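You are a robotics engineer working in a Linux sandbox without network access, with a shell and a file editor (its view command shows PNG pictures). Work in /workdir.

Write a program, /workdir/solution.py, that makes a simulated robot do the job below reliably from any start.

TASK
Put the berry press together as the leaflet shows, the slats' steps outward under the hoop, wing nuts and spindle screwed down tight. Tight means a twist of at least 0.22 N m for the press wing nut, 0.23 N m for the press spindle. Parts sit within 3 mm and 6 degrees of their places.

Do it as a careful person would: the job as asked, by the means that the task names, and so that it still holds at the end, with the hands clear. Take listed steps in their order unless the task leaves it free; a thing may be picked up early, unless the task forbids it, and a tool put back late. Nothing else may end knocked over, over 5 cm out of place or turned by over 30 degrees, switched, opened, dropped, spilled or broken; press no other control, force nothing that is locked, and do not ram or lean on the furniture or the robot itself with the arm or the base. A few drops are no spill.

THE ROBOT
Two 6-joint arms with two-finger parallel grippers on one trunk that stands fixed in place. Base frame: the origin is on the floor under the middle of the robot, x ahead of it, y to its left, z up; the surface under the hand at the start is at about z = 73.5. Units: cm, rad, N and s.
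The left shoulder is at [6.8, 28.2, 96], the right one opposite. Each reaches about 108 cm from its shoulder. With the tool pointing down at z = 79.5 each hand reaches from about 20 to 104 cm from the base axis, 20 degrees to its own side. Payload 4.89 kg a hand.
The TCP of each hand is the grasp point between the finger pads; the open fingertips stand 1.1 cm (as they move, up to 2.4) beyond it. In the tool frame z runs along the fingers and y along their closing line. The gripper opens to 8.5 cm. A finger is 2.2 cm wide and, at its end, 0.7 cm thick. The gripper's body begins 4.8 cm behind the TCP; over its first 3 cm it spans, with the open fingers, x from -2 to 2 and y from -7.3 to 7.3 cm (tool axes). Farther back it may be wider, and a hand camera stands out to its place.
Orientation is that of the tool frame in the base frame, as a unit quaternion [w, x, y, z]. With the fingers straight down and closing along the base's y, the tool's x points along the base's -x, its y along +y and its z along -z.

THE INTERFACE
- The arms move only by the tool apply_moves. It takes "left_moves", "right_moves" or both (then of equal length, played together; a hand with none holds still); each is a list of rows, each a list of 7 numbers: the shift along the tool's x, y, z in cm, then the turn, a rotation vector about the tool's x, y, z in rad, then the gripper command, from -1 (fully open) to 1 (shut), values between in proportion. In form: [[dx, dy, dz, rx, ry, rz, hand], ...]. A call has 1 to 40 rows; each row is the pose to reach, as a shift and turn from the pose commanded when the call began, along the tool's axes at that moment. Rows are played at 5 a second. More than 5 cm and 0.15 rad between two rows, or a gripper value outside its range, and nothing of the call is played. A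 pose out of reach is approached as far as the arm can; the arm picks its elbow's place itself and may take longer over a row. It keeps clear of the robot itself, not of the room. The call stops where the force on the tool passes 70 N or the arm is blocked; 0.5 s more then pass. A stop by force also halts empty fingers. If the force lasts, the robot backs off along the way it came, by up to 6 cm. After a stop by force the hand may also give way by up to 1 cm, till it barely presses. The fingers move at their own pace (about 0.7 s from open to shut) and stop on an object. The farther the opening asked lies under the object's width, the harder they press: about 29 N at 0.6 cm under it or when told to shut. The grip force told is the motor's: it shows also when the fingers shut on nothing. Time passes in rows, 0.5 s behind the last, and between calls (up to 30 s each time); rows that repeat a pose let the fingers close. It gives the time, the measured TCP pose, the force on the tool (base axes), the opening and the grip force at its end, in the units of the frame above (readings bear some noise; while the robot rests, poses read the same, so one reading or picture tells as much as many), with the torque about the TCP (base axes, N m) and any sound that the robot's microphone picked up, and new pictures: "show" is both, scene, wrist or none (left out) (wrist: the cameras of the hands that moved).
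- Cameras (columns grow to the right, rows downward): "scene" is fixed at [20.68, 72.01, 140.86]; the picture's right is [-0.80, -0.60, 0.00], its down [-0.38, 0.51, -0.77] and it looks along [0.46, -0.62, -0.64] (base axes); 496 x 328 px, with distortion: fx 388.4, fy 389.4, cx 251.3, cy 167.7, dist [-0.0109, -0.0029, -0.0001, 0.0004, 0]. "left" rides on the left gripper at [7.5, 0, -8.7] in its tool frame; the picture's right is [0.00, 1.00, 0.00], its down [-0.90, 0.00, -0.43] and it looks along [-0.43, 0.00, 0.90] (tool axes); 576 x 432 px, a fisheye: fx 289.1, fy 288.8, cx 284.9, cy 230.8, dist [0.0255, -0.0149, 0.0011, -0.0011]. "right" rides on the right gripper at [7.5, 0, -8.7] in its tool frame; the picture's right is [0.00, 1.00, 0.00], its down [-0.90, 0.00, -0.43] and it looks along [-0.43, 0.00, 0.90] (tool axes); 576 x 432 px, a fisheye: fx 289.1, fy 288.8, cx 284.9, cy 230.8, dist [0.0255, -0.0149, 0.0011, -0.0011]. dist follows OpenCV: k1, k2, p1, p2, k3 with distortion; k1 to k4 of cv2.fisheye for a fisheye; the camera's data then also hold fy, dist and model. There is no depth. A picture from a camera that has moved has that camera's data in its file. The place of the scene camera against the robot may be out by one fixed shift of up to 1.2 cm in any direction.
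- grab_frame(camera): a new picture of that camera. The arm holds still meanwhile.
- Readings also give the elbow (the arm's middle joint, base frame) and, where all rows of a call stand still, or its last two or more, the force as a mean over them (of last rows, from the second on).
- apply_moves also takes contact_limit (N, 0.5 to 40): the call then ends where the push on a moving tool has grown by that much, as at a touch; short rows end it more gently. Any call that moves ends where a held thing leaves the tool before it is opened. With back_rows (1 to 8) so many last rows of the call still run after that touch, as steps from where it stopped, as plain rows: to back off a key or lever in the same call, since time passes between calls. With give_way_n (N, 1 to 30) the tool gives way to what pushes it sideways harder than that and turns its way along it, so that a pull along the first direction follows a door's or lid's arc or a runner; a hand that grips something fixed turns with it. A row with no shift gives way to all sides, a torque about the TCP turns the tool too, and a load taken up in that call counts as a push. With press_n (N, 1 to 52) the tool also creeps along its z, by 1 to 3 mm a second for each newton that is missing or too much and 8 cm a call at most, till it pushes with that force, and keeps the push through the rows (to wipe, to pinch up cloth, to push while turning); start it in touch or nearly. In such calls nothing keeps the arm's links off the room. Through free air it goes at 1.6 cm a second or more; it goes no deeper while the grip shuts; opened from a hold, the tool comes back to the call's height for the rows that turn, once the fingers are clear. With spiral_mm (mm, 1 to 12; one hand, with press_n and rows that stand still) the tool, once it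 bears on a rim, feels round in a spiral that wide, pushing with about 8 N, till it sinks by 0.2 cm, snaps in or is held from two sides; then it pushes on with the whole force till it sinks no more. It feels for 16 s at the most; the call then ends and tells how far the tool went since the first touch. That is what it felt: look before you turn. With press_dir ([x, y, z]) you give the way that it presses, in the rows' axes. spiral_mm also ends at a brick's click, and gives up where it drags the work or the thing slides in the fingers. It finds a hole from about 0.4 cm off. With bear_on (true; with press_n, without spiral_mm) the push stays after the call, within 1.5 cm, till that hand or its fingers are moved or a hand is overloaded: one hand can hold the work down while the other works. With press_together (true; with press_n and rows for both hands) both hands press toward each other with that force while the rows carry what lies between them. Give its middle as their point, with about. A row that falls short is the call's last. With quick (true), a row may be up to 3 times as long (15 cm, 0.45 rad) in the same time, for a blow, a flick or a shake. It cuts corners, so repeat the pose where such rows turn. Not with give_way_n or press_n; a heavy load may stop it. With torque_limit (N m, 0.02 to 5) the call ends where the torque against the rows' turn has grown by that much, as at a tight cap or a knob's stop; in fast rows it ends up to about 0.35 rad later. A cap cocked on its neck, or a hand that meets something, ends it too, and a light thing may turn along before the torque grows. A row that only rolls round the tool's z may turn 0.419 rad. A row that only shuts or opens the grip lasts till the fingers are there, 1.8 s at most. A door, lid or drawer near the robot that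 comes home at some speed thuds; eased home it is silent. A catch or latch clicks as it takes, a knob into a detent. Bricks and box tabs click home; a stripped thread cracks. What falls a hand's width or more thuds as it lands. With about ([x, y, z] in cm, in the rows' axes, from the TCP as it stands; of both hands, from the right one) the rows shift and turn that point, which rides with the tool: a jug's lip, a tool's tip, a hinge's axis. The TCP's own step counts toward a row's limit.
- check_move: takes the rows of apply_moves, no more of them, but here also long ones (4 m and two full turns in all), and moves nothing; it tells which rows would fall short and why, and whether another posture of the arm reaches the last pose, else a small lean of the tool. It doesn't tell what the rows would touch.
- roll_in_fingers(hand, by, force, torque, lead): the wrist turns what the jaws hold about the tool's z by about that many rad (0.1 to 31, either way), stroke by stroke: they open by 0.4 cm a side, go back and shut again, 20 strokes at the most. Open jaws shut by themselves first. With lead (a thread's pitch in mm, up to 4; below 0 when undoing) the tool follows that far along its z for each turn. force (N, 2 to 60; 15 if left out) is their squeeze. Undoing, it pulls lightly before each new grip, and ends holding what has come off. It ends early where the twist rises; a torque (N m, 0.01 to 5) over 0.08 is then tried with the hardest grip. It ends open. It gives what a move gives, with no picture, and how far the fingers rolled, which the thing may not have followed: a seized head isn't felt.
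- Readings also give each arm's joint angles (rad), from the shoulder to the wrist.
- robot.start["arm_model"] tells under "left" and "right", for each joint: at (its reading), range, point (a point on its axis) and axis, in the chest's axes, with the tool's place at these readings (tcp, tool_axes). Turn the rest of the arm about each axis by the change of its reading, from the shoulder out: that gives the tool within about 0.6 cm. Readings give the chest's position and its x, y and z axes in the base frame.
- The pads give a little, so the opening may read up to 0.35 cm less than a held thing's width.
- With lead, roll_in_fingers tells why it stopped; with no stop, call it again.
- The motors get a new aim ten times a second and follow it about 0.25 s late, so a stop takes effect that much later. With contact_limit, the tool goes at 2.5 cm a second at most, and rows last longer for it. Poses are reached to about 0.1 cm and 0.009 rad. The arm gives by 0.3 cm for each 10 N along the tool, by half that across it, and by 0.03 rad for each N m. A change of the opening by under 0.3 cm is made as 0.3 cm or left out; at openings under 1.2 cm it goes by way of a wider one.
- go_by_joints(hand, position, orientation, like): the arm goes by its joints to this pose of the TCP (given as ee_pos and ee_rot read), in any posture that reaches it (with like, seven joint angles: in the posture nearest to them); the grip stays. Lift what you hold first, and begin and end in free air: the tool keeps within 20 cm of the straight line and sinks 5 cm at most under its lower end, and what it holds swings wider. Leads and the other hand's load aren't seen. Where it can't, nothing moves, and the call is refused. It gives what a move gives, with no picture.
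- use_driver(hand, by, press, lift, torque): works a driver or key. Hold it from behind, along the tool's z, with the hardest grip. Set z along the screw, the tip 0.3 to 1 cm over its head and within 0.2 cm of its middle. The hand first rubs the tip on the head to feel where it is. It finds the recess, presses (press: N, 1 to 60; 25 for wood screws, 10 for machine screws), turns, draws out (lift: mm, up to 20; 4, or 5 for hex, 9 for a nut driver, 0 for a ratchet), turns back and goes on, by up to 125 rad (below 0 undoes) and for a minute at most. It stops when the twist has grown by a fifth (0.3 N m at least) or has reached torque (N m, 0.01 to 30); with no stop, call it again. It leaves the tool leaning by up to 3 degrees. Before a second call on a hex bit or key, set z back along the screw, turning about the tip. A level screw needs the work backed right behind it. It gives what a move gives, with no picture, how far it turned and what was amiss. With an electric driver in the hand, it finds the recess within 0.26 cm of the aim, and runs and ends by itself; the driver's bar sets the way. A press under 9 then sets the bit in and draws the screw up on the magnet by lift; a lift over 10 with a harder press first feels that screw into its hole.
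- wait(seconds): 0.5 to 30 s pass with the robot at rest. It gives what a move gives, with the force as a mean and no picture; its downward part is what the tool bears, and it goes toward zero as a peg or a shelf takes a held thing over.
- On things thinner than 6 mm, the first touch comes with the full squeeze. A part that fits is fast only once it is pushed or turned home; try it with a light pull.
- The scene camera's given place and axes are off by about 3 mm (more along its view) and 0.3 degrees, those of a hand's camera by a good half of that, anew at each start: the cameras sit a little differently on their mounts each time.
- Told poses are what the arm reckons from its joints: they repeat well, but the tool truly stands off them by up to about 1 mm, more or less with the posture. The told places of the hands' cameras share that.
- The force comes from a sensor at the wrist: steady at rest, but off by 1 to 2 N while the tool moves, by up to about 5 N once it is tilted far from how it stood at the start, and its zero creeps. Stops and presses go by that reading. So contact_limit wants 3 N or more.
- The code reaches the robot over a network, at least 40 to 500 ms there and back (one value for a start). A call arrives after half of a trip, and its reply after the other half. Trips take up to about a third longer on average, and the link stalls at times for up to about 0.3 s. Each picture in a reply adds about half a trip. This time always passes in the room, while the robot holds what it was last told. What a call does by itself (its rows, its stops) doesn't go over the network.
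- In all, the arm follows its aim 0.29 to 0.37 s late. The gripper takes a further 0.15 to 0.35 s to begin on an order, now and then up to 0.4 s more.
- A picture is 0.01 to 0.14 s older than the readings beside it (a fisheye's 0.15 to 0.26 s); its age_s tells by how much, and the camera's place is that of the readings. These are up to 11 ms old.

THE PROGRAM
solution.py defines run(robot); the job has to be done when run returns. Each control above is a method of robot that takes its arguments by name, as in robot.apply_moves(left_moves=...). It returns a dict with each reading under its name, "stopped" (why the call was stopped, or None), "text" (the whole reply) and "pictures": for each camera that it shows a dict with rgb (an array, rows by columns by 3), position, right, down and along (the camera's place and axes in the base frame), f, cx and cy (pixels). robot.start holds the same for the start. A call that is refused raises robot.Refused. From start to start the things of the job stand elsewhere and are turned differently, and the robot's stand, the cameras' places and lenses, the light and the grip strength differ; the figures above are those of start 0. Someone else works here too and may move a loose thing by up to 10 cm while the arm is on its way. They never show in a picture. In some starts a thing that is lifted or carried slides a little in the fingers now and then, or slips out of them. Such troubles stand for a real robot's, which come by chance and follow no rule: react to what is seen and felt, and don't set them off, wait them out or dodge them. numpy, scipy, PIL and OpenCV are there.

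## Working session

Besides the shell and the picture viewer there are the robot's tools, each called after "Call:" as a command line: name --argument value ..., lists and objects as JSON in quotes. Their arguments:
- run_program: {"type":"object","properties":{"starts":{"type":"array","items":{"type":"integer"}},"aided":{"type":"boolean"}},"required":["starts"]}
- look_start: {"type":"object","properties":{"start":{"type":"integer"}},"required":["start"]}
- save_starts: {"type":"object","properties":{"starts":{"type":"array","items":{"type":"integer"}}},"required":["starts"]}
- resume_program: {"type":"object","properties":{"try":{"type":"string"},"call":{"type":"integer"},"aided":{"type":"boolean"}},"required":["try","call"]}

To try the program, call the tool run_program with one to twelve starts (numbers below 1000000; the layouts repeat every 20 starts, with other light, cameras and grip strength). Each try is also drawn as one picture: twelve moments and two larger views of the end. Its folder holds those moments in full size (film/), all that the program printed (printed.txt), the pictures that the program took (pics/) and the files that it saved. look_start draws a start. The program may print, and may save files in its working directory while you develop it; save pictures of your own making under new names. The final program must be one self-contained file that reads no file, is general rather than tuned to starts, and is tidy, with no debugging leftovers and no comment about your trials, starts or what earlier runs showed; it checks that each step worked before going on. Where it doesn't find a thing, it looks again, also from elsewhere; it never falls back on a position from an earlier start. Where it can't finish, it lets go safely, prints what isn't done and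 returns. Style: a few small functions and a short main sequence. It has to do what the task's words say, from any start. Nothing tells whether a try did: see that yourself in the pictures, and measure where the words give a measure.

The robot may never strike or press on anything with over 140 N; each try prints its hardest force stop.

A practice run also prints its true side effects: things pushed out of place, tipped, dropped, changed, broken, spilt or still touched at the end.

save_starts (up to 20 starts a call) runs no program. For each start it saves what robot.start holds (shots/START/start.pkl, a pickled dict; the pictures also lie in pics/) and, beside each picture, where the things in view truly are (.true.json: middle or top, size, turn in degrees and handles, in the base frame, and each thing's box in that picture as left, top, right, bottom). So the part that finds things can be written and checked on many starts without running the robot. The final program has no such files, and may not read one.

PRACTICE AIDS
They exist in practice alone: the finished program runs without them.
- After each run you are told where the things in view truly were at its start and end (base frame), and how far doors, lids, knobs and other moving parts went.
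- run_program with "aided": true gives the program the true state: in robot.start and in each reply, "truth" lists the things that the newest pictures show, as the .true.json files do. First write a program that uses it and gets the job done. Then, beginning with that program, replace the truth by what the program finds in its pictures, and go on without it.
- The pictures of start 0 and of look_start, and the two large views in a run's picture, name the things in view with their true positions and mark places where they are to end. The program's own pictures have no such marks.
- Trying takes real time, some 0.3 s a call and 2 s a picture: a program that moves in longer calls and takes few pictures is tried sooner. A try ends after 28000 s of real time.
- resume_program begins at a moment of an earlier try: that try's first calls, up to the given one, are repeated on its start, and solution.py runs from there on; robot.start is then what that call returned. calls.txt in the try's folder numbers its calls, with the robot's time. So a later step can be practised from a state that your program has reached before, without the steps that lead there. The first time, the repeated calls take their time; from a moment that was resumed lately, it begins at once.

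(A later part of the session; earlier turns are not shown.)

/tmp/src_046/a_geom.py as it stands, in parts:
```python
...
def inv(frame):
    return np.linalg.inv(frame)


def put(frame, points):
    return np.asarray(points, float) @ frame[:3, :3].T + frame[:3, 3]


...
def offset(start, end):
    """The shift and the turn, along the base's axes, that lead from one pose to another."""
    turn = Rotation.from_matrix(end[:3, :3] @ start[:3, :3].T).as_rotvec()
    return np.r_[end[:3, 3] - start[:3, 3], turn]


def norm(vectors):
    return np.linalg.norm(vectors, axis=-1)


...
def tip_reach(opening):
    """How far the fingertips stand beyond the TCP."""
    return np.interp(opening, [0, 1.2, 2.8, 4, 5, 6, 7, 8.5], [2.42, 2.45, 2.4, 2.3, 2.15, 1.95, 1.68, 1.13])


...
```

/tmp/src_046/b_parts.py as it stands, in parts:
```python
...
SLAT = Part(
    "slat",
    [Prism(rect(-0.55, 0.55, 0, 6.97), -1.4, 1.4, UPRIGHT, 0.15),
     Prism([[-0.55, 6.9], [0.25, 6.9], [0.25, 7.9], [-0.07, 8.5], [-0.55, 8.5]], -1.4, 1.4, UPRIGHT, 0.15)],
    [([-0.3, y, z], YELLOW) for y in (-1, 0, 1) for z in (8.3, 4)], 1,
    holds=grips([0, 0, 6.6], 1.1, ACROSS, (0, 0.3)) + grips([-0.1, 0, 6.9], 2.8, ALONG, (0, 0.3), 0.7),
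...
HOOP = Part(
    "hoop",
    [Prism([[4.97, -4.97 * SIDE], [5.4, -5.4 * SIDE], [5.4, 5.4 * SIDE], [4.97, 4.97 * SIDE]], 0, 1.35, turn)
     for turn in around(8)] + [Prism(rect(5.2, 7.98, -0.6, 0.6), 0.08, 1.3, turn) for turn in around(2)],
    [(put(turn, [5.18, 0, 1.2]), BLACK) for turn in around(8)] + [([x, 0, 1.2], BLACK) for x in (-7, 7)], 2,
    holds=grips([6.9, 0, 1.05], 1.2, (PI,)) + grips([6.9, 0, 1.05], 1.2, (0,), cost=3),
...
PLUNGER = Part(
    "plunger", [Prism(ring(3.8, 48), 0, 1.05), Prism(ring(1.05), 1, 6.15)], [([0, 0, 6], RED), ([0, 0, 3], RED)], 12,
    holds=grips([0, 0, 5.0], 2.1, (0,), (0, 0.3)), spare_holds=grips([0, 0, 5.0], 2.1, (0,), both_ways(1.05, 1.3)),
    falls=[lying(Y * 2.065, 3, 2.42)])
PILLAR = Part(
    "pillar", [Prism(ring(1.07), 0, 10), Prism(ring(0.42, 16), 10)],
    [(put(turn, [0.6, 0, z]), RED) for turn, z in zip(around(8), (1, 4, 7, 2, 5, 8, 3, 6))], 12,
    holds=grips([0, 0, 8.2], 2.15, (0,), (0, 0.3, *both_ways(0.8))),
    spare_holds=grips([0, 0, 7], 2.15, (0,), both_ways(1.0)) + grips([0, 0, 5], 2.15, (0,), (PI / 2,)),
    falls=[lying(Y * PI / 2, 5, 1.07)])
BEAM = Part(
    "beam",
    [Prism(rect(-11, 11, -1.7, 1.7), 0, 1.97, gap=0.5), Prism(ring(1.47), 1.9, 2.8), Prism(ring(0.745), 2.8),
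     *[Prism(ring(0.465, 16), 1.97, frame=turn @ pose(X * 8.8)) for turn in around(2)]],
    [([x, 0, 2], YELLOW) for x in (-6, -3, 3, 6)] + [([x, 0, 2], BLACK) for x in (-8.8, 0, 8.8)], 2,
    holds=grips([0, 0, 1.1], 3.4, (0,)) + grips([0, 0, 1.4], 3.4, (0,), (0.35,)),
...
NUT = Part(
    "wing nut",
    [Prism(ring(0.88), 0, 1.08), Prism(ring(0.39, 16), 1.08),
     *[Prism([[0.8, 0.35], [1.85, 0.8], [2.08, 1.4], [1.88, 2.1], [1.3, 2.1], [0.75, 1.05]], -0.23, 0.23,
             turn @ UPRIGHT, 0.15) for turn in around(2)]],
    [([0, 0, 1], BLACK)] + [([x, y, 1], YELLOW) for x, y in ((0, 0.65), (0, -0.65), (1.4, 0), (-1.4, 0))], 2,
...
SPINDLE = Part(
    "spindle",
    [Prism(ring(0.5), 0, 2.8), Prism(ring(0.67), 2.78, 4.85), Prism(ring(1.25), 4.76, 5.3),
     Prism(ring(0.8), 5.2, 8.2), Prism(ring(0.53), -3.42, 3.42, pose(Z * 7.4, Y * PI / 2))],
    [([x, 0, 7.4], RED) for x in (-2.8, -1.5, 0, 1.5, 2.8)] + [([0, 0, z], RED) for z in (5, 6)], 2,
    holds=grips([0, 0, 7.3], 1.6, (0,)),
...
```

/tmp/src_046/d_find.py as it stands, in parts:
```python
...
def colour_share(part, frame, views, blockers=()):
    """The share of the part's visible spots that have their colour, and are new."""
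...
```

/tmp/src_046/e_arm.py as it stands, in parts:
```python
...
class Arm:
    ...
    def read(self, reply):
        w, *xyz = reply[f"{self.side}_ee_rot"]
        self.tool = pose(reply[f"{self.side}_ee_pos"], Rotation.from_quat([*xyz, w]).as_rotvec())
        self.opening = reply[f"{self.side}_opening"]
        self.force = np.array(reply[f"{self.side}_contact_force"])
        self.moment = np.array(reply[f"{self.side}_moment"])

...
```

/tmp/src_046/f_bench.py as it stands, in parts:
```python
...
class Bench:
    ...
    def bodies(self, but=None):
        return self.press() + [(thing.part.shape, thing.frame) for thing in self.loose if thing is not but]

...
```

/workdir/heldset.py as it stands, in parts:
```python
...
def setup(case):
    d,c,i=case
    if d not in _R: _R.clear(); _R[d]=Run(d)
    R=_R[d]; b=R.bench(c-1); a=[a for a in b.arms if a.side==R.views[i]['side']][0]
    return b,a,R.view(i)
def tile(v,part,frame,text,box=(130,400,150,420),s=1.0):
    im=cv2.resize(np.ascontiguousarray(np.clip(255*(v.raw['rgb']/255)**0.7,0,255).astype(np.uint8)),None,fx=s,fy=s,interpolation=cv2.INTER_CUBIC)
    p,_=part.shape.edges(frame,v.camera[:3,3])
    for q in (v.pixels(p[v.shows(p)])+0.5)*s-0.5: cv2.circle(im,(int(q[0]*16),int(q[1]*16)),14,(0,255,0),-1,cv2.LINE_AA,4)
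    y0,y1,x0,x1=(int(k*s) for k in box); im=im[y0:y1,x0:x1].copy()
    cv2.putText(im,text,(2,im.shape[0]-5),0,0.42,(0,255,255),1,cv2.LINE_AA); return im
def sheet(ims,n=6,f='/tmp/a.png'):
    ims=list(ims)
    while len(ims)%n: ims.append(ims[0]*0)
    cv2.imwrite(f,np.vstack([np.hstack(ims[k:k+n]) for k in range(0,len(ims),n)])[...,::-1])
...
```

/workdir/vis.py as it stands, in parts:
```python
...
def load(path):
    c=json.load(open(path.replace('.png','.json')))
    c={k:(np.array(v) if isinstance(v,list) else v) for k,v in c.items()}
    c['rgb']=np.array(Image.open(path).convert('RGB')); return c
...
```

```bash
cd /workdir; cat > /tmp/t2.py <<'E'
exec(open('heldset.py').read())
rs=pickle.load(open('keep/H.pkl','rb'))
P={p.name:p for p in (SLAT,HOOP,PLUNGER,PILLAR,BEAM,NUT,SPINDLE)}
F=[]
for case,name,prior,down,op,out in rs:
    b,a,v=setup(case); part=P[name]; rows=[]
    for n,f,s,e in out:
        g=put(f@inv(prior),Z*1.5)-Z*1.5
        x,y,z=put(f,part.shape.points).T; w=abs(put(prior,part.shape.points)[:,1]); 
        width=min([h[1] for h in [*part.holds,*part.spare_holds]],key=lambda w:abs(w-op))
        bite=np.minimum(1.1-abs(x),tip_reach(op)-z)[w>width/2-0.12].max(initial=-1)
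        rows.append(dict(n=n,f=f,s=s,e=e,col=colour_share(part,v.tool@f,[v],b.bodies()),dn=g@down,ac=norm(g-(g@down)*down),rot=offset(prior,f)[3:],bite=bite))
    F.append((case,name,op,rows))
pickle.dump(F,open('keep/F.pkl','wb'))
E
python3 - < /tmp/t2.py; cat > /tmp/t3.py <<'E'
import pickle,numpy as np
np.set_printoptions(precision=2,suppress=True,linewidth=200)
F=pickle.load(open('keep/F.pkl','rb')); N=np.linalg.norm
def err(r): return -1 if r['e'] is None else N(r['e'][:3]+[0,0,.14])+abs(r['e'][3])*0.05
for case,name,op,rows in F:
    s=rows[0]; b=max(rows,key=lambda r:r['s']); k=max(rows[1:4],key=lambda r:r['s'])
    if b['s']>s['s']+0.06 and name!='spindle':
        print(case[0][6:].replace('_start',' '),case[2],name[-4:],'%.1f'%op,'S %.2f e%.2f'%(s['s'],err(s)),*['| %s %.2f c%+.1f d%.2f a%.2f r%.0f e%.2f'%(r['n'],r['s'],r['col']-s['col'],r['dn'],r['ac'],np.degrees(N(r['rot'])),err(r)) for r in (k,b)])
E
python3 /tmp/t3.py | sed 's/0\././g' | sort -k4,4 -s
```

```text
40 12 146  nut 1.8 S .48 e.32 | sunk.0 .49 c+.0 d-.03 a.02 r0 e.30 | slew+x .56 c+.0 d-.15 a.11 r2 e.22
40 12 152  nut 1.8 S .46 e.23 | sunk.0 .48 c+.0 d.06 a.01 r0 e.24 | slewz .56 c+.0 d.77 a.66 r6 e1.44
40 15 134  nut 1.8 S .53 e.07 | sunk.0 .56 c+.0 d.05 a.03 r0 e.11 | slew+x .64 c+.0 d-.16 a.19 r2 e.24
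40 17 99  nut 1.8 S .43 e.20 | sunk.0 .61 c+.0 d-.15 a.01 r0 e.19 | slew0 .66 c+.0 d-.01 a.12 r1 e.19
40 17 101  nut 1.8 S .51 e.17 | sunk.0 .52 c-.0 d-.02 a.01 r0 e.16 | slew+x .57 c+.0 d-.16 a.11 r2 e.10
40 20 112  nut 1.8 S .56 e.28 | sunk.0 .56 c+.0 d.05 a.00 r0 e.30 | slew+x .62 c+.0 d-.09 a.17 r4 e.27
40 22 110  nut 1.8 S .38 e.07 | sunk.0 .67 c+.2 d-.27 a.01 r1 e.32 | slid0 .75 c+.2 d-.02 a.19 r1 e.27
40 22 111  nut 1.8 S .56 e.12 | sunk.0 .56 c+.0 d.03 a.03 r0 e.14 | slew+x .66 c+.0 d-.18 a.18 r1 e.24
40 23 125  nut 1.8 S .46 e.16 | sunk.0 .47 c+.0 d-.04 a.03 r0 e.13 | slewz .57 c+.0 d.76 a.58 r2 e1.23
40 26 101  nut 1.8 S .55 e.08 | sunk.0 .57 c+.0 d.07 a.02 r0 e.08 | slew+x .62 c+.0 d-.12 a.14 r1 e.19
40 3 99  nut 1.8 S .44 e.09 | sunk.0 .63 c+.0 d-.13 a.01 r0 e.20 | slew-x .72 c+.0 d.11 a.21 r1 e.19
40 3 107  nut 1.8 S .56 e.07 | sunk.0 .62 c+.0 d-.08 a.01 r1 e.14 | slew+x .63 c+.0 d-.12 a.03 r1 e.15
40 7 137  nut 1.8 S .44 e.11 | sunk.0 .61 c+.0 d-.14 a.01 r1 e.15 | slew0 .63 c+.0 d-.01 a.12 r0 e.07
46 24 113  nut 1.8 S .64 e.08 | sunk.0 .69 c+.0 d-.08 a.01 r0 e.14 | slew0 .71 c+.0 d.01 a.07 r1 e.10
46 24 125  nut 1.8 S .65 e.17 | sunk.0 .69 c+.0 d.07 a.02 r0 e.11 | slew-x .72 c+.0 d.17 a.08 r1 e.13
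46 24 131  nut 1.8 S .56 e.14 | sunk.0 .70 c+.0 d.11 a.01 r1 e.20 | slew-x .72 c+.0 d.11 a.01 r2 e.22
46 25 120  nut 1.8 S .36 e.19 | sunk.0 .36 c-.0 d-.03 a.03 r0 e.17 | slew-x .49 c-.0 d.15 a.14 r1 e.33
46 27 102  nut 1.8 S .55 e.09 | sunk.0 .56 c-.0 d-.03 a.03 r0 e.11 | slew0 .63 c-.0 d.01 a.05 r1 e.10
46 27 107  nut 1.8 S .51 e.10 | sunk.0 .68 c+.0 d-.14 a.02 r0 e.22 | slew0 .76 c+.0 d.03 a.12 r1 e.11
46 27 108  nut 1.8 S .57 e.04 | sunk.0 .58 c+.0 d-.01 a.00 r0 e.05 | slew0 .67 c+.0 d-.01 a.02 r1 e.06
46 29 186  nut 1.8 S .49 e.16 | sunk.9 .59 c+.0 d.16 a.06 r2 e.41 | slew+x .67 c+.0 d-.05 a.13 r1 e.08
46 30 145  nut 1.8 S .61 e.09 | sunk.9 .63 c+.0 d.01 a.04 r1 e.08 | slew0 .68 c+.0 d.01 a.06 r1 e.09
46 30 147  nut 1.8 S .52 e.17 | sunk.0 .53 c+.0 d.08 a.00 r2 e.20 | slew-x .66 c+.0 d.13 a.07 r1 e.24
46 31 113  nut 1.8 S .52 e.19 | sunk.0 .65 c+.0 d-.11 a.01 r0 e.26 | slew0 .67 c+.0 d.02 a.11 r1 e.10
46 31 126  nut 1.8 S .53 e.09 | sunk.0 .54 c+.0 d.00 a.03 r1 e.12 | slewz .61 c+.0 d.81 a.52 r7 e1.32
46 31 139  nut 1.8 S .41 e.26 | sunk.0 .61 c+.0 d-.24 a.01 r0 e.43 | slew-x .69 c+.0 d.07 a.26 r1 e.09
46 32 126  nut 1.8 S .43 e.32 | sunk.0 .50 c+.0 d.14 a.00 r0 e.41 | slew0 .52 c+.0 d.04 a.08 r1 e.31
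46 33 112  nut 1.8 S .52 e.13 | sunk.0 .56 c+.0 d.03 a.02 r0 e.11 | slew-x .59 c+.0 d.11 a.06 r1 e.18
46 34 110  nut 1.8 S .51 e.09 | sunk.0 .59 c+.0 d.11 a.02 r1 e.11 | slew0 .65 c+.0 d-.01 a.09 r1 e.09
46 35 117  nut 1.8 S .66 e.11 | sunk.0 .71 c+.0 d-.08 a.01 r1 e.15 | slew-x .74 c+.0 d.10 a.14 r1 e.23
46 35 125  nut 1.8 S .51 e.21 | sunk.0 .56 c-.0 d-.07 a.02 r0 e.16 | slew-x .60 c-.0 d.09 a.15 r2 e.38
46 36 104  nut 1.8 S .46 e.18 | sunk.0 .69 c+.0 d-.18 a.01 r0 e.32 | slew0 .75 c+.0 d.02 a.16 r1 e.13
46 36 110  nut 1.8 S .49 e.08 | sunk.0 .71 c+.0 d-.15 a.01 r0 e.22 | slew0 .75 c+.0 d.01 a.12 r1 e.12
46 36 111  nut 1.8 S .47 e.16 | sunk.0 .55 c+.0 d.01 a.02 r5 e.29 | slew0 .58 c+.0 d-.01 a.03 r5 e.29
40 12 136 beam 3.4 S .62 e.14 | sunk.9 .68 c-.0 d-.04 a.03 r1 e.10 | slew0 .76 c-.0 d.03 a.14 r0 e.14
40 17 93 beam 3.4 S .53 e.21 | sunk.0 .60 c-.0 d-.04 a.01 r1 e.23 | slid-x .74 c-.0 d.07 a.15 r0 e.16
40 20 104 beam 3.4 S .51 e.08 | sunk.9 .64 c+.1 d-.14 a.03 r1 e.20 | slew0 .73 c+.1 d-.05 a.16 r0 e.14
40 22 105 beam 3.4 S .28 e.47 | sunk.9 .75 c+.0 d.30 a.02 r0 e.16 | slid-x .76 c+.1 d.32 a.04 r0 e.16
40 23 93 beam 3.4 S .63 e.11 | sunk.9 .67 c+.0 d-.04 a.01 r0 e.11 | slew-x .71 c+.0 d.00 a.09 r0 e.20
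40 23 94 beam 3.4 S .28 e.30 | sunk.0 .63 c+.0 d.34 a.03 r0 e.24 | slew-x .67 c+.0 d.28 a.08 r1 e.19
40 23 111 beam 3.4 S .58 e.13 | sunk.9 .63 c+.0 d.03 a.02 r0 e.14 | slew0 .66 c+.0 d.05 a.06 r1 e.17
40 3 93 beam 3.4 S .54 e.13 | sunk.9 .67 c+.0 d-.08 a.03 r1 e.17 | slew-x .73 c+.0 d.02 a.19 r0 e.13
46 29 174 beam 3.4 S .42 e.23 | sunk.0 .49 c+.0 d-.28 a.01 r2 e.33 | slew+x .66 c+.0 d-.07 a.21 r1 e.13
40 15 104 hoop 1.2 S .21 e.70 | sunk.0 .53 c+.2 d.21 a.02 r3 e.09 | slid+x .54 c+.2 d.07 a.07 r4 e.14
40 17 70 hoop 1.2 S .18 e.83 | sunk.9 .45 c+.4 d.23 a.05 r3 e.22 | slew0 .47 c+.4 d-.03 a.06 r5 e.19
46 24 70 hoop 1.2 S .20 e.54 | sunk.9 .51 c+.1 d.07 a.05 r2 e.06 | slid0 .51 c+.1 d.04 a.05 r3 e.05
46 35 85 hoop 1.2 S .33 e.20 | sunk.0 .54 c-.0 d.06 a.02 r2 e.21 | slew-x .55 c-.0 d.01 a.04 r1 e.19
40 17 81 llar 2.0 S .59 e.15 | sunk.0 .76 c+.0 d.25 a.01 r0 e.22 | slew-x .77 c+.0 d.23 a.02 r1 e.21
40 17 87 llar 2.1 S .49 e.19 | sunk.0 .66 c+.0 d.20 a.00 r0 e.06 | slew+x .68 c+.0 d.07 a.13 r2 e.17
40 17 88 llar 2.1 S .61 e.11 | sunk.0 .68 c+.0 d-.08 a.01 r0 e.11 | slew+x .71 c+.0 d-.04 a.04 r1 e.14
40 22 92 llar 2.1 S .55 e.98 | sunk.9 .68 c+.0 d.87 a.01 r0 e.11 | slewz .71 c+.0 d.95 a.08 r0 e.12
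40 23 82 llar 2.0 S .59 e.49 | sunk.0 .70 c+.0 d.33 a.01 r2 e.58 | slid0 .80 c+.0 d.17 a.31 r4 e.24
40 23 87 llar 2.2 S .36 e.12 | sunk.0 .51 c+.0 d-.14 a.01 r1 e.17 | slew-x .59 c+.0 d.16 a.31 r1 e.29
40 23 89 llar 2.1 S .48 e.17 | sunk.0 .51 c+.0 d.06 a.01 r0 e.22 | slew-x .54 c+.0 d.20 a.16 r2 e.43
40 26 82 llar 2.0 S .70 e.20 | sunk.0 .77 c+.0 d.05 a.01 r1 e.22 | slew-x .80 c+.0 d.11 a.06 r2 e.28
40 3 87 llar 2.2 S .55 e.07 | sunk.0 .63 c+.0 d.04 a.01 r1 e.08 | slew-x .64 c+.0 d.13 a.09 r1 e.15
46 24 84 llar 2.0 S .50 e.18 | sunk.0 .73 c+.0 d.20 a.01 r1 e.15 | slew-x .74 c+.0 d.19 a.02 r1 e.14
46 24 85 llar 2.0 S .65 e.09 | sunk.0 .82 c+.0 d.15 a.00 r0 e.12 | slew-x .82 c+.0 d.14 a.02 r1 e.13
46 29 163 llar 2.0 S .52 e.41 | sunk.9 .70 c+.0 d.59 a.01 r1 e.29 | slid-x .70 c+.0 d.34 a.18 r1 e.04
46 29 164 llar 2.0 S .64 e.17 | sunk.0 .70 c+.0 d.07 a.00 r0 e.12 | slid0 .72 c+.0 d.10 a.02 r0 e.09
46 30 118 llar 2.2 S .45 e2.16 | sunk1.8 .79 c+.0 d2.05 a.02 r1 e.11 | slewzz .80 c+.0 d1.94 a.08 r1 e.18
46 30 119 llar 2.2 S .27 e2.54 | sunk.9 .77 c+.0 d1.92 a.16 r9 e.12 | slewzz .78 c+.0 d1.92 a.18 r9 e.12
46 30 120 llar 2.2 S .30 e2.59 | sunk1.8 .77 c+.1 d1.84 a.29 r9 e.21 | slewzz .81 c+.1 d1.90 a.22 r10 e.13
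46 32 97 llar 2.1 S .44 e2.17 | sunk1.8 .76 c+.0 d2.30 a.02 r0 e.18 | sunk1.8 .76 c+.0 d2.30 a.02 r0 e.18
46 32 98 llar 2.0 S .38 e1.78 | sunk.9 .65 c+.0 d1.25 a.13 r8 e.18 | slewzz .72 c+.0 d1.65 a.15 r9 e.52
46 32 99 llar 2.0 S .56 e.30 | sunk1.8 .65 c+.0 d1.75 a.06 r2 e1.61 | slewz .75 c+.0 d.63 a.60 r4 e.60
46 33 96 llar 2.0 S .62 e.14 | sunk.0 .68 c+.0 d.08 a.01 r0 e.18 | slew-x .69 c+.0 d.14 a.06 r1 e.27
46 36 88 llar 2.2 S .65 e.16 | sunk.0 .65 c+.0 d-.01 a.03 r0 e.17 | slew+x .76 c+.0 d-.02 a.06 r3 e.16
40 11 75 nger 2.2 S .58 e.07 | sunk.9 .63 c+.0 d.06 a.02 r1 e.11 | slew0 .64 c+.0 d.04 a.01 r1 e.11
40 11 77 nger 2.2 S .58 e.17 | sunk.0 .63 c+.0 d-.08 a.02 r0 e.14 | slew+x .65 c+.0 d-.11 a.04 r1 e.13
40 12 118 nger 2.2 S .27 e.21 | sunk.0 .49 c+.0 d-.15 a.01 r3 e.29 | slew0 .56 c+.0 d.01 a.16 r1 e.09
40 23 75 nger 2.2 S .40 e.23 | sunk.9 .53 c+.0 d.11 a.03 r1 e.34 | slew+x .59 c+.0 d-.02 a.13 r3 e.18
41 22 112 nger 2.2 S .46 e.10 | sunk.9 .64 c+.0 d-.03 a.04 r1 e.16 | slew-x .65 c+.0 d.00 a.10 r1 e.13
46 27 76 nger 2.2 S .57 e.08 | sunk.9 .62 c+.0 d.04 a.02 r0 e.13 | slew0 .64 c+.0 d.07 a.06 r1 e.16
46 35 92 nger 2.2 S .40 e.08 | sunk.9 .56 c+.0 d-.06 a.04 r1 e.20 | slid0 .61 c+.0 d.01 a.13 r0 e.20
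40 10 21 slat 2.8 S .61 e.08 | sunk.0 .62 c+.0 d-.07 a.01 r0 e.14 | slew0 .72 c+.0 d-.01 a.06 r0 e.05
40 10 22 slat 2.8 S .67 e.31 | sunk.0 .69 c+.0 d-.06 a.00 r2 e.23 | slew+x .74 c+.0 d-.18 a.12 r2 e.09
40 10 76 slat 2.8 S .56 e.14 | sunk.9 .63 c+.0 d.35 a.07 r5 e.48 | slew0 .64 c+.0 d.15 a.09 r1 e.17
40 11 33 slat 1.1 S .69 e.17 | sunk.0 .77 c+.0 d-.07 a.01 r0 e.17 | slew+x .79 c+.0 d-.19 a.09 r1 e.24
40 11 35 slat 1.1 S .59 e.25 | sunk.0 .60 c+.0 d.07 a.01 r0 e.20 | slewz .66 c+.0 d.77 a.22 r9 e1.01
40 12 23 slat 2.8 S .48 e.95 | sunk.9 .73 c+.4 d.93 a.01 r0 e.12 | slewz .73 c+.4 d.86 a.05 r1 e.13
40 12 37 slat 2.8 S .50 e.99 | sunk.9 .71 c+.5 d.82 a.01 r0 e.19 | slewz .72 c+.5 d.94 a.09 r1 e.07
40 12 56 slat 2.8 S .47 e.79 | sunk.9 .67 c+.4 d1.01 a.01 r2 e.39 | slewz .73 c+.4 d.81 a.14 r2 e.12
40 12 61 slat 1.1 S .70 e.15 | sunk.9 .82 c-.0 d-.21 a.04 r1 e.27 | slid0 .84 c-.0 d-.09 a.12 r1 e.14
40 15 22 slat 2.8 S .49 e.52 | sunk.9 .72 c+.0 d.32 a.01 r0 e.20 | sunk.9 .72 c+.0 d.32 a.01 r0 e.20
40 15 45 slat 1.1 S .54 e.20 | sunk.0 .77 c+.0 d.07 a.01 r1 e.14 | slew0 .80 c+.0 d-.02 a.07 r1 e.13
40 15 71 slat 1.1 S .64 e.39 | sunk.0 .71 c-.0 d.15 a.01 r0 e.26 | slew0 .72 c-.0 d.11 a.03 r1 e.31
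40 15 86 slat 1.1 S .59 e.35 | sunk.0 .69 c+.0 d.33 a.01 r0 e.11 | slid-x .71 c+.0 d.16 a.11 r0 e.17
40 16 22 slat 2.8 S .39 e.38 | sunk.9 .72 c+.0 d.29 a.02 r1 e.17 | slew0 .78 c+.0 d.10 a.14 r1 e.18
40 16 34 slat 1.1 S .58 e.27 | sunk.0 .67 c+.0 d.22 a.00 r1 e.04 | slew-x .67 c+.0 d.17 a.03 r1 e.07
40 16 45 slat 1.1 S .55 e.19 | sunk.0 .75 c+.0 d.02 a.01 r1 e.15 | slew+x .80 c+.0 d-.20 a.18 r1 e.25
40 16 46 slat 1.1 S .71 e.30 | sunk.0 .83 c+.0 d.16 a.02 r0 e.17 | slew-x .84 c+.0 d.21 a.05 r0 e.17
40 16 51 slat 1.1 S .49 e.74 | sunk.0 .74 c+.0 d.35 a.04 r1 e.36 | slewz .79 c+.0 d.72 a.23 r1 e.17
40 16 57 slat 1.1 S .59 e.19 | sunk.0 .72 c+.0 d.00 a.01 r1 e.18 | slew0 .77 c+.0 d-.15 a.13 r1 e.24
40 17 22 slat 2.8 S .64 e.20 | sunk.0 .65 c+.0 d-.09 a.00 r0 e.19 | slew+x .71 c+.0 d-.18 a.07 r1 e.20
40 17 28 slat 2.8 S .34 e.85 | sunk.9 .67 c+.3 d.81 a.01 r0 e.09 | slewz .71 c+.3 d.72 a.07 r1 e.15
40 17 63 slat 1.1 S .67 e.22 | sunk.0 .72 c+.0 d-.06 a.02 r0 e.26 | slew+x .74 c+.0 d-.15 a.06 r1 e.37
40 20 28 slat 2.8 S .70 e.15 | sunk.0 .69 c+.0 d-.02 a.01 r0 e.16 | slew+x .76 c+.0 d-.05 a.04 r1 e.18
40 20 45 slat 1.1 S .74 e.08 | sunk.0 .78 c+.0 d-.10 a.01 r0 e.16 | slew+x .80 c+.0 d-.19 a.07 r1 e.27
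40 20 51 slat 1.1 S .52 e.29 | sunk.0 .73 c+.0 d.19 a.01 r1 e.30 | slew+x .78 c+.0 d-.12 a.19 r1 e.15
40 20 63 slat 1.1 S .74 e.08 | sunk.0 .84 c+.0 d-.21 a.01 r1 e.19 | sunk.0 .84 c+.0 d-.21 a.01 r1 e.19
40 22 39 slat 1.1 S .72 e.09 | sunk.0 .79 c+.0 d-.17 a.01 r0 e.25 | slew+x .79 c+.0 d-.21 a.03 r1 e.30
40 22 40 slat 1.1 S .61 e.26 | sunk.0 .72 c+.0 d-.03 a.01 r1 e.34 | slew-x .79 c+.0 d.15 a.18 r1 e.25
40 23 45 slat 1.1 S .75 e.14 | sunk.0 .82 c+.0 d-.13 a.02 r1 e.08 | slew0 .83 c+.0 d-.15 a.04 r1 e.08
40 23 57 slat 1.1 S .66 e.28 | sunk.0 .77 c+.0 d.04 a.03 r1 e.27 | slew0 .85 c+.0 d-.15 a.15 r1 e.13
40 26 45 slat 1.1 S .68 e.15 | sunk.0 .71 c+.0 d.06 a.02 r1 e.12 | slew-x .76 c+.0 d-.07 a.12 r0 e.15
40 3 40 slat 1.1 S .69 e.12 | sunk.0 .74 c+.0 d-.02 a.04 r1 e.15 | slew-x .76 c+.0 d.08 a.09 r0 e.13
40 3 57 slat 1.1 S .73 e.19 | sunk.0 .78 c+.0 d-.12 a.02 r1 e.26 | slew+x .79 c+.0 d-.18 a.05 r1 e.34
40 7 23 slat 2.8 S .64 e.18 | sunk.0 .66 c+.0 d.01 a.02 r0 e.15 | slew0 .72 c+.0 d.24 a.10 r4 e.27
40 7 39 slat 1.1 S .67 e.20 | sunk.0 .77 c+.0 d.13 a.02 r1 e.22 | slid+x .83 c+.0 d-.14 a.19 r0 e.19
40 7 59 slat 1.1 S .59 e.13 | sunk.0 .62 c+.0 d-.00 a.03 r0 e.16 | slew-x .70 c+.0 d.11 a.09 r2 e.32
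41 10 21 slat 2.8 S .50 e.11 | sunk.0 .59 c+.0 d-.11 a.01 r1 e.17 | slew0 .74 c+.0 d.06 a.13 r1 e.08
41 10 28 slat 2.8 S .68 e.10 | sunk.9 .70 c+.0 d.05 a.01 r0 e.12 | slew+x .76 c+.0 d-.02 a.04 r1 e.12
41 10 29 slat 2.8 S .62 e.17 | sunk.0 .68 c+.0 d-.08 a.01 r0 e.21 | slew-x .71 c+.0 d.24 a.20 r4 e.32
41 12 22 slat 2.8 S .40 e.85 | sunk.9 .70 c+.4 d.89 a.01 r0 e.15 | sunk.9 .70 c+.4 d.89 a.01 r0 e.15
41 12 28 slat 2.8 S .44 e.96 | sunk.9 .70 c+.3 d1.04 a.01 r0 e.23 | slewz .74 c+.3 d.87 a.14 r1 e.08
41 12 65 slat 1.1 S .64 e.16 | sunk.0 .68 c+.0 d.15 a.01 r3 e.28 | slew-x .70 c+.0 d.10 a.11 r1 e.24
41 20 33 slat 1.1 S .68 e.14 | sunk.0 .81 c+.0 d-.15 a.01 r0 e.21 | slew0 .81 c+.0 d-.17 a.02 r1 e.22
41 21 27 slat 2.8 S .32 e.10 | sunk.0 .61 c+.0 d-.22 a.01 r1 e.34 | slew+x .71 c+.0 d-.12 a.10 r1 e.23
41 21 45 slat 1.1 S .71 e.08 | sunk.0 .77 c+.0 d-.11 a.01 r0 e.17 | slew+x .78 c+.0 d-.21 a.08 r1 e.26
41 21 57 slat 1.1 S .67 e.13 | sunk.0 .73 c+.0 d-.00 a.01 r1 e.10 | slew0 .77 c+.0 d-.12 a.11 r1 e.16
41 21 65 slat 1.1 S .60 e.18 | sunk.9 .66 c+.0 d.08 a.04 r3 e.19 | slid0 .69 c+.0 d-.06 a.09 r3 e.31
41 22 28 slat 2.8 S .58 e.05 | sunk.0 .72 c+.0 d-.12 a.01 r1 e.16 | slew0 .74 c+.0 d-.01 a.09 r1 e.13
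41 22 40 slat 1.1 S .56 e.09 | sunk.0 .66 c+.0 d-.11 a.05 r1 e.25 | slew-x .72 c+.0 d.04 a.16 r1 e.24
41 22 45 slat 1.1 S .66 e.14 | sunk.0 .76 c+.0 d.12 a.04 r0 e.13 | slid+x .82 c+.0 d-.15 a.20 r1 e.24
41 22 46 slat 1.1 S .59 e.12 | sunk.9 .69 c+.0 d.02 a.07 r1 e.18 | slew-x .75 c+.0 d.12 a.17 r1 e.17
41 22 59 slat 1.1 S .65 e.38 | sunk.0 .77 c+.0 d.33 a.01 r1 e.13 | sunk.0 .77 c+.0 d.33 a.01 r1 e.13
41 26 29 slat 2.8 S .72 e.15 | sunk.0 .73 c+.0 d-.03 a.01 r1 e.10 | slew-x .78 c+.0 d.16 a.11 r3 e.23
41 26 51 slat 1.1 S .71 e.12 | sunk.0 .75 c+.0 d-.11 a.03 r0 e.21 | slew-x .78 c+.0 d-.08 a.05 r1 e.20
41 26 53 slat 1.1 S .62 e.14 | sunk.0 .63 c+.0 d-.04 a.03 r1 e.18 | slew-x .69 c+.0 d.09 a.06 r2 e.21
41 26 65 slat 1.1 S .57 e.15 | sunk.9 .67 c+.0 d.01 a.05 r3 e.28 | slew0 .70 c+.0 d-.06 a.07 r3 e.35
41 7 27 slat 2.8 S .57 e.07 | sunk.0 .64 c+.0 d.04 a.02 r1 e.06 | slew0 .66 c+.0 d-.03 a.06 r1 e.08
41 7 45 slat 1.1 S .76 e.08 | sunk.0 .82 c+.0 d-.09 a.00 r1 e.17 | slew0 .82 c+.0 d-.05 a.03 r1 e.13
41 7 47 slat 1.1 S .61 e.10 | sunk.0 .64 c+.0 d-.07 a.01 r0 e.16 | slew0 .69 c+.0 d-.02 a.04 r1 e.19
41 7 52 slat 1.1 S .53 e.56 | sunk.0 .71 c+.0 d.56 a.03 r1 e.20 | slew0 .71 c+.0 d.20 a.23 r2 e.32
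46 24 40 slat 1.1 S .51 e.42 | sunk.0 .62 c+.0 d.33 a.02 r0 e.11 | slew0 .63 c+.0 d.06 a.17 r1 e.42
46 24 63 slat 1.1 S .70 e.11 | sunk.0 .76 c+.0 d-.15 a.01 r0 e.26 | slew+x .77 c+.0 d-.20 a.04 r1 e.32
46 25 27 slat 2.8 S .58 e.09 | sunk.0 .63 c+.0 d.07 a.01 r0 e.16 | slew+x .68 c+.0 d.03 a.04 r1 e.11
46 25 33 slat 1.1 S .64 e.07 | sunk.0 .73 c+.0 d-.16 a.01 r0 e.15 | slid-x .74 c+.0 d.03 a.13 r0 e.17
46 25 51 slat 1.1 S .64 e.05 | sunk.0 .67 c+.0 d-.09 a.01 r0 e.13 | slew-x .71 c-.0 d.10 a.14 r1 e.16
46 28 51 slat 1.1 S .70 e.18 | sunk.0 .77 c+.0 d-.10 a.01 r1 e.25 | slew0 .79 c+.0 d-.13 a.03 r1 e.27
46 29 22 slat 2.8 S .64 e.20 | sunk.0 .70 c+.0 d-.02 a.01 r0 e.19 | slew+x .74 c+.0 d-.19 a.13 r0 e.14
46 29 23 slat 2.8 S .44 e1.14 | sunk.9 .64 c+.0 d1.10 a.02 r1 e.11 | slewz .64 c+.0 d.99 a.07 r2 e.14
46 29 28 slat 2.8 S .49 e.37 | sunk.0 .67 c+.0 d.35 a.01 r1 e.12 | slew+x .70 c+.0 d.25 a.09 r2 e.13
46 29 33 slat 1.1 S .72 e.28 | sunk.0 .76 c+.0 d-.01 a.03 r1 e.24 | slew+x .79 c+.0 d-.18 a.13 r1 e.15
46 29 39 slat 1.1 S .64 e.10 | sunk.0 .72 c+.0 d-.19 a.00 r1 e.15 | slew0 .73 c+.0 d-.12 a.10 r0 e.12
46 29 76 slat 2.8 S .57 e.14 | sunk.9 .64 c+.0 d.19 a.02 r1 e.15 | slew-x .68 c+.0 d.12 a.11 r4 e.30
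46 29 95 slat 2.9 S .49 e.09 | sunk.0 .54 c+.0 d-.16 a.04 r2 e.25 | slew+x .65 c+.0 d-.17 a.05 r6 e.27
46 29 105 slat 2.9 S .33 e.33 | sunk.9 .51 c+.1 d.85 a.14 r9 e.74 | slew+x .67 c+.1 d.00 a.27 r4 e.26
46 29 137 slat 2.8 S .55 e.12 | sunk.9 .65 c+.0 d.25 a.01 r1 e.15 | slew-x .69 c+.0 d-.13 a.06 r3 e.30
46 30 34 slat 1.1 S .60 e.34 | sunk.9 .71 c+.0 d.34 a.04 r1 e.11 | sunk.9 .71 c+.0 d.34 a.04 r1 e.11
46 30 69 slat 1.1 S .70 e.10 | sunk.0 .77 c+.0 d-.15 a.01 r0 e.26 | slew+x .78 c+.0 d-.17 a.02 r1 e.28
46 31 21 slat 2.8 S .66 e.15 | sunk.0 .69 c+.0 d-.02 a.02 r1 e.15 | slew0 .72 c+.0 d.11 a.11 r1 e.10
46 32 64 slat 1.1 S .66 e.29 | sunk.0 .75 c+.0 d.27 a.02 r1 e.16 | slew-x .78 c+.0 d.24 a.04 r1 e.16
46 33 65 slat 1.1 S .56 e.11 | sunk.9 .58 c+.0 d.18 a.04 r3 e.31 | slew0 .66 c+.0 d-.01 a.16 r5 e.52
46 34 22 slat 2.8 S .67 e.11 | sunk.0 .69 c+.0 d-.08 a.00 r0 e.12 | slew+x .76 c+.0 d-.16 a.07 r2 e.19
46 34 33 slat 1.1 S .48 e.16 | sunk.0 .73 c+.0 d-.23 a.01 r1 e.23 | slew0 .76 c+.0 d-.04 a.12 r1 e.04
46 34 39 slat 1.1 S .41 e.18 | sunk.0 .62 c+.0 d.04 a.01 r1 e.13 | slew0 .78 c+.0 d-.24 a.19 r3 e.29
46 34 45 slat 1.1 S .58 e.17 | sunk.0 .70 c+.0 d.07 a.01 r1 e.14 | slew+x .78 c+.0 d-.24 a.21 r1 e.29
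46 34 58 slat 1.1 S .55 e.25 | sunk.0 .58 c+.0 d.08 a.01 r0 e.28 | slew0 .66 c+.0 d-.12 a.23 r1 e.11
46 34 63 slat 1.1 S .65 e.06 | sunk.0 .75 c+.0 d-.23 a.03 r1 e.26 | slew-x .76 c+.0 d.02 a.17 r0 e.14
46 35 28 slat 2.8 S .48 e.43 | sunk.9 .71 c+.0 d.40 a.00 r0 e.18 | slew0 .74 c+.0 d.25 a.09 r0 e.20
46 35 76 slat 2.8 S .56 e.19 | sunk1.8 .67 c+.0 d.48 a.15 r5 e.42 | slew+x .77 c+.0 d-.18 a.10 r5 e.43
46 36 33 slat 1.1 S .74 e.12 | sunk.0 .78 c+.0 d-.10 a.01 r0 e.21 | slew0 .80 c+.0 d-.15 a.04 r1 e.26
46 36 39 slat 1.1 S .63 e.08 | sunk.0 .73 c+.0 d.11 a.02 r0 e.14 | slew-x .78 c+.0 d-.04 a.12 r1 e.07
46 36 58 slat 1.1 S .57 e.12 | sunk.9 .62 c+.0 d-.02 a.04 r1 e.16 | slew-x .64 c-.0 d.01 a.08 r1 e.14
```

```bash
cd /workdir; cat > /tmp/t3.py <<'E'
import pickle,numpy as np,itertools
np.set_printoptions(precision=2,suppress=True,linewidth=200)
F=pickle.load(open('keep/F.pkl','rb')); N=np.linalg.norm
def err(r): return -1 if r['e'] is None else N((r['e'][:3]+[0,0,.14])*[1,1,.5])+abs(r['e'][3])*0.05
def pick(rows,a,b,u,c,k,names):
    return max((r for r in rows if r['n'] in names),key=lambda r:r['s']*(1-k+k*r['col'])-a*r['ac']-b*max(r['dn'],0)-u*max(-r['dn'],0)-c*N(r['rot']))
G=[f for f in F if f[1]!='spindle']
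sets={'A':['still','slid0','slew0','slewz','slewzz'],'B':['still','slid0','slew0','sunk0.9','sunk1.8'],'C':['still','slew0','slewz','slewzz'],'D':['still','slew0','slewz','slewzz','slew+x','slew-x'],'E':['still','slew0','sunk0.0','sunk0.9','sunk1.8'],'all':[r['n'] for r in G[0][3]]+['slewzz','slidzz']}
for sn,names in sets.items():
    res=[]
    for p in itertools.product((0.1,0.2,0.3),(0.04,0.07,0.1),(0.1,0.3),(0.3,0.8,1.5),(0,0.5)):
        E=np.array([err(pick(f[3],*p,names)) for f in G]); res.append((np.sqrt((E**2).mean()),p,(E>0.35).sum(),E.max()))
    for r in sorted(res)[:2]: print(sn,'%.3f'%r[0],r[1],r[2],'%.2f'%r[3])
for case,name,op,rows in F:
    s=rows[0]; b=max(rows,key=lambda r:r['s']); k=pick(rows,.2,.07,.3,.8,.5,sets['D'])
    if b['s']>s['s']+0.06 and name=='spindle' and (b is not k or k['ac']>0.3):
        print(case[0][6:].replace('_start',' '),case[2],'%.1f'%op,'S %.2f'%(s['s']),*['| %s %.2f c%+.1f d%.2f a%.2f r%.0f'%(r['n'],r['s'],r['col']-s['col'],r['dn'],r['ac'],np.degrees(N(r['rot']))) for r in (k,b)])
E
python3 /tmp/t3.py | sed 's/0\././g'
```

```text
A .152 (.2, .07, .3, .8, 0) 1 .93
A .152 (.2, .07, .3, .8, .5) 1 .93
B .152 (.3, .04, .1, .8, 0) 1 .93
B .152 (.3, .04, .1, .8, .5) 1 .93
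C .154 (.2, .07, .3, .8, 0) 1 .93
C .154 (.2, .07, .3, .8, .5) 1 .93
D .154 (.1, .07, .1, .8, 0) 1 .93
D .154 (.1, .07, .1, .8, .5) 1 .93
E .152 (.2, .04, .1, .8, 0) 1 .93
E .153 (.2, .04, .1, .8, .5) 1 .93
all .152 (.2, .04, .1, 1.5, 0) 1 .93
all .152 (.3, .07, .1, .8, .5) 1 .93
40 11 113 2.6 S .45 | still .45 c+.0 d.01 a.01 r0 | slew-x .57 c+.0 d-.09 a.08 r7
40 12 157 2.6 S .41 | slew-x .47 c+.0 d.26 a.01 r1 | sunk.0 .48 c+.0 d.27 a.01 r1
40 17 112 2.5 S .42 | slew0 .60 c+.0 d.04 a.11 r1 | slewz .63 c+.0 d.46 a.20 r5
40 17 113 2.5 S .42 | slew0 .58 c+.1 d-.06 a.06 r3 | slew+x .60 c+.0 d-.06 a.15 r2
40 20 123 2.6 S .49 | slew0 .64 c+.0 d.28 a.12 r2 | slew-x .64 c+.0 d.32 a.12 r2
40 20 124 2.6 S .49 | slew0 .57 c-.0 d-.05 a.07 r1 | slid-x .58 c+.0 d-.03 a.25 r2
40 22 123 2.5 S .51 | slew+x .65 c+.0 d.01 a.08 r1 | slew0 .66 c+.0 d.05 a.08 r1
40 23 130 2.6 S .39 | slew0 .49 c+.0 d.02 a.02 r2 | slew-x .49 c+.0 d.11 a.02 r3
40 3 113 2.6 S .53 | slew0 .57 c+.0 d.02 a.06 r2 | slew+x .59 c+.0 d.02 a.12 r2
40 7 151 2.6 S .55 | slew-x .63 c+.1 d.04 a.03 r2 | slew0 .64 c+.0 d.04 a.05 r2
46 24 138 2.6 S .31 | slew-x .54 c-.0 d.02 a.19 r1 | slew0 .54 c-.0 d-.03 a.21 r1
46 24 139 2.6 S .56 | slew0 .64 c+.0 d-.06 a.02 r2 | sunk.0 .64 c-.0 d-.06 a.00 r2
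46 27 116 2.6 S .58 | slew-x .64 c+.0 d.00 a.01 r1 | slew0 .65 c+.0 d.00 a.04 r1
46 27 119 1.6 S .34 | slew0 .45 c+.0 d.05 a.19 r5 | slewz .46 c+.0 d.87 a.11 r7
46 27 120 1.6 S .34 | slew0 .51 c+.0 d-.15 a.06 r5 | slew+x .53 c+.0 d-.35 a.15 r5
46 27 121 1.6 S .47 | still .47 c+.0 d.00 a.01 r0 | slew0 .59 c+.0 d-.14 a.14 r6
46 27 122 1.6 S .40 | slew-x .53 c+.0 d.15 a.25 r4 | slew0 .55 c+.0 d-.22 a.09 r5
46 27 123 1.6 S .49 | still .49 c+.0 d.00 a.00 r0 | slew0 .60 c+.0 d-.08 a.12 r8
46 27 124 1.6 S .35 | slew0 .50 c+.0 d-.00 a.05 r6 | slew+x .52 c+.0 d-.13 a.09 r8
46 27 125 1.6 S .42 | still .42 c+.0 d-.00 a.02 r0 | slew0 .55 c+.0 d.08 a.48 r3
46 27 126 1.6 S .34 | slew0 .53 c+.0 d.11 a.23 r4 | slew-x .55 c+.0 d.24 a.61 r4
46 27 127 1.6 S .45 | still .45 c+.0 d.00 a.01 r0 | slew0 .56 c+.0 d-.00 a.12 r10
46 27 130 1.6 S .40 | still .40 c+.0 d-.00 a.02 r0 | slew-x .56 c+.0 d-.14 a.06 r8
46 27 132 1.6 S .31 | slew-x .46 c+.0 d.15 a.18 r1 | slewz .51 c+.0 d.94 a.09 r5
46 27 133 1.6 S .43 | slew-x .47 c+.0 d.09 a.09 r1 | slew+x .50 c+.0 d-.16 a.06 r2
46 27 153 2.6 S .47 | slew-x .60 c+.1 d.01 a.14 r2 | slew0 .60 c+.1 d.04 a.12 r4
46 27 155 2.6 S .57 | slew-x .61 c+.1 d-.00 a.04 r2 | slew+x .64 c-.0 d.07 a.12 r4
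46 27 156 2.6 S .58 | slew0 .66 c+.1 d-.02 a.12 r2 | slew-x .66 c+.1 d-.03 a.17 r2
46 28 123 1.6 S .35 | still .35 c+.0 d.00 a.01 r0 | slew0 .47 c+.0 d-.01 a.06 r8
46 28 124 1.6 S .44 | still .44 c+.0 d.00 a.01 r0 | slew+x .57 c+.0 d.02 a.30 r7
46 28 125 1.6 S .46 | still .46 c+.0 d.00 a.01 r0 | slew0 .54 c+.0 d-.01 a.37 r10
46 32 134 2.6 S .34 | slew+x .47 c+.0 d.02 a.02 r3 | slewz .51 c+.0 d.73 a.18 r3
46 32 135 2.6 S .32 | slew0 .48 c+.0 d.08 a.04 r1 | slew+x .49 c+.0 d.07 a.25 r1
46 33 120 2.6 S .36 | slewz .55 c+.0 d.78 a.12 r2 | slidz .56 c+.0 d.77 a.12 r2
46 33 121 2.6 S .49 | slew0 .61 c+.0 d.20 a.01 r4 | sunk.9 .61 c+.0 d.35 a.07 r4
46 34 116 2.5 S .37 | slew-x .57 c+.0 d.08 a.10 r2 | slewz .59 c+.0 d.81 a.21 r2
46 35 145 2.6 S .47 | slew-x .59 c+.0 d.18 a.03 r0 | slid-x .59 c+.0 d.18 a.03 r0
46 36 117 2.6 S .36 | slew-x .59 c+.0 d.20 a.13 r2 | slewz .61 c+.0 d.70 a.20 r1
```

```bash
cd /workdir; cat > /tmp/t2.py <<'E'
exec(open('heldset.py').read())
F=pickle.load(open('keep/F.pkl','rb')); ims=[]
for case,name,op,rows in F:
    key=(case[0][5:],case[2])
    if key in (('046_start34',116),('046_start36',117),('046_start33',120)):
        b,a,v=setup(case)
        for n in ('slew-x' if key[1]!=120 else 'slew0','slewz'):
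            r=[r for r in rows if r['n']==n][0]
            ims.append(tile(v,SPINDLE,v.tool@r['f'],f"{key[0][9:]} {n} {r['s']:.2f}",(160,370,245,325) if key[1]!=120 else (160,370,225,305),3))
sheet(ims)
E
python3 - < /tmp/t2.py
```

```text
(no output)
```

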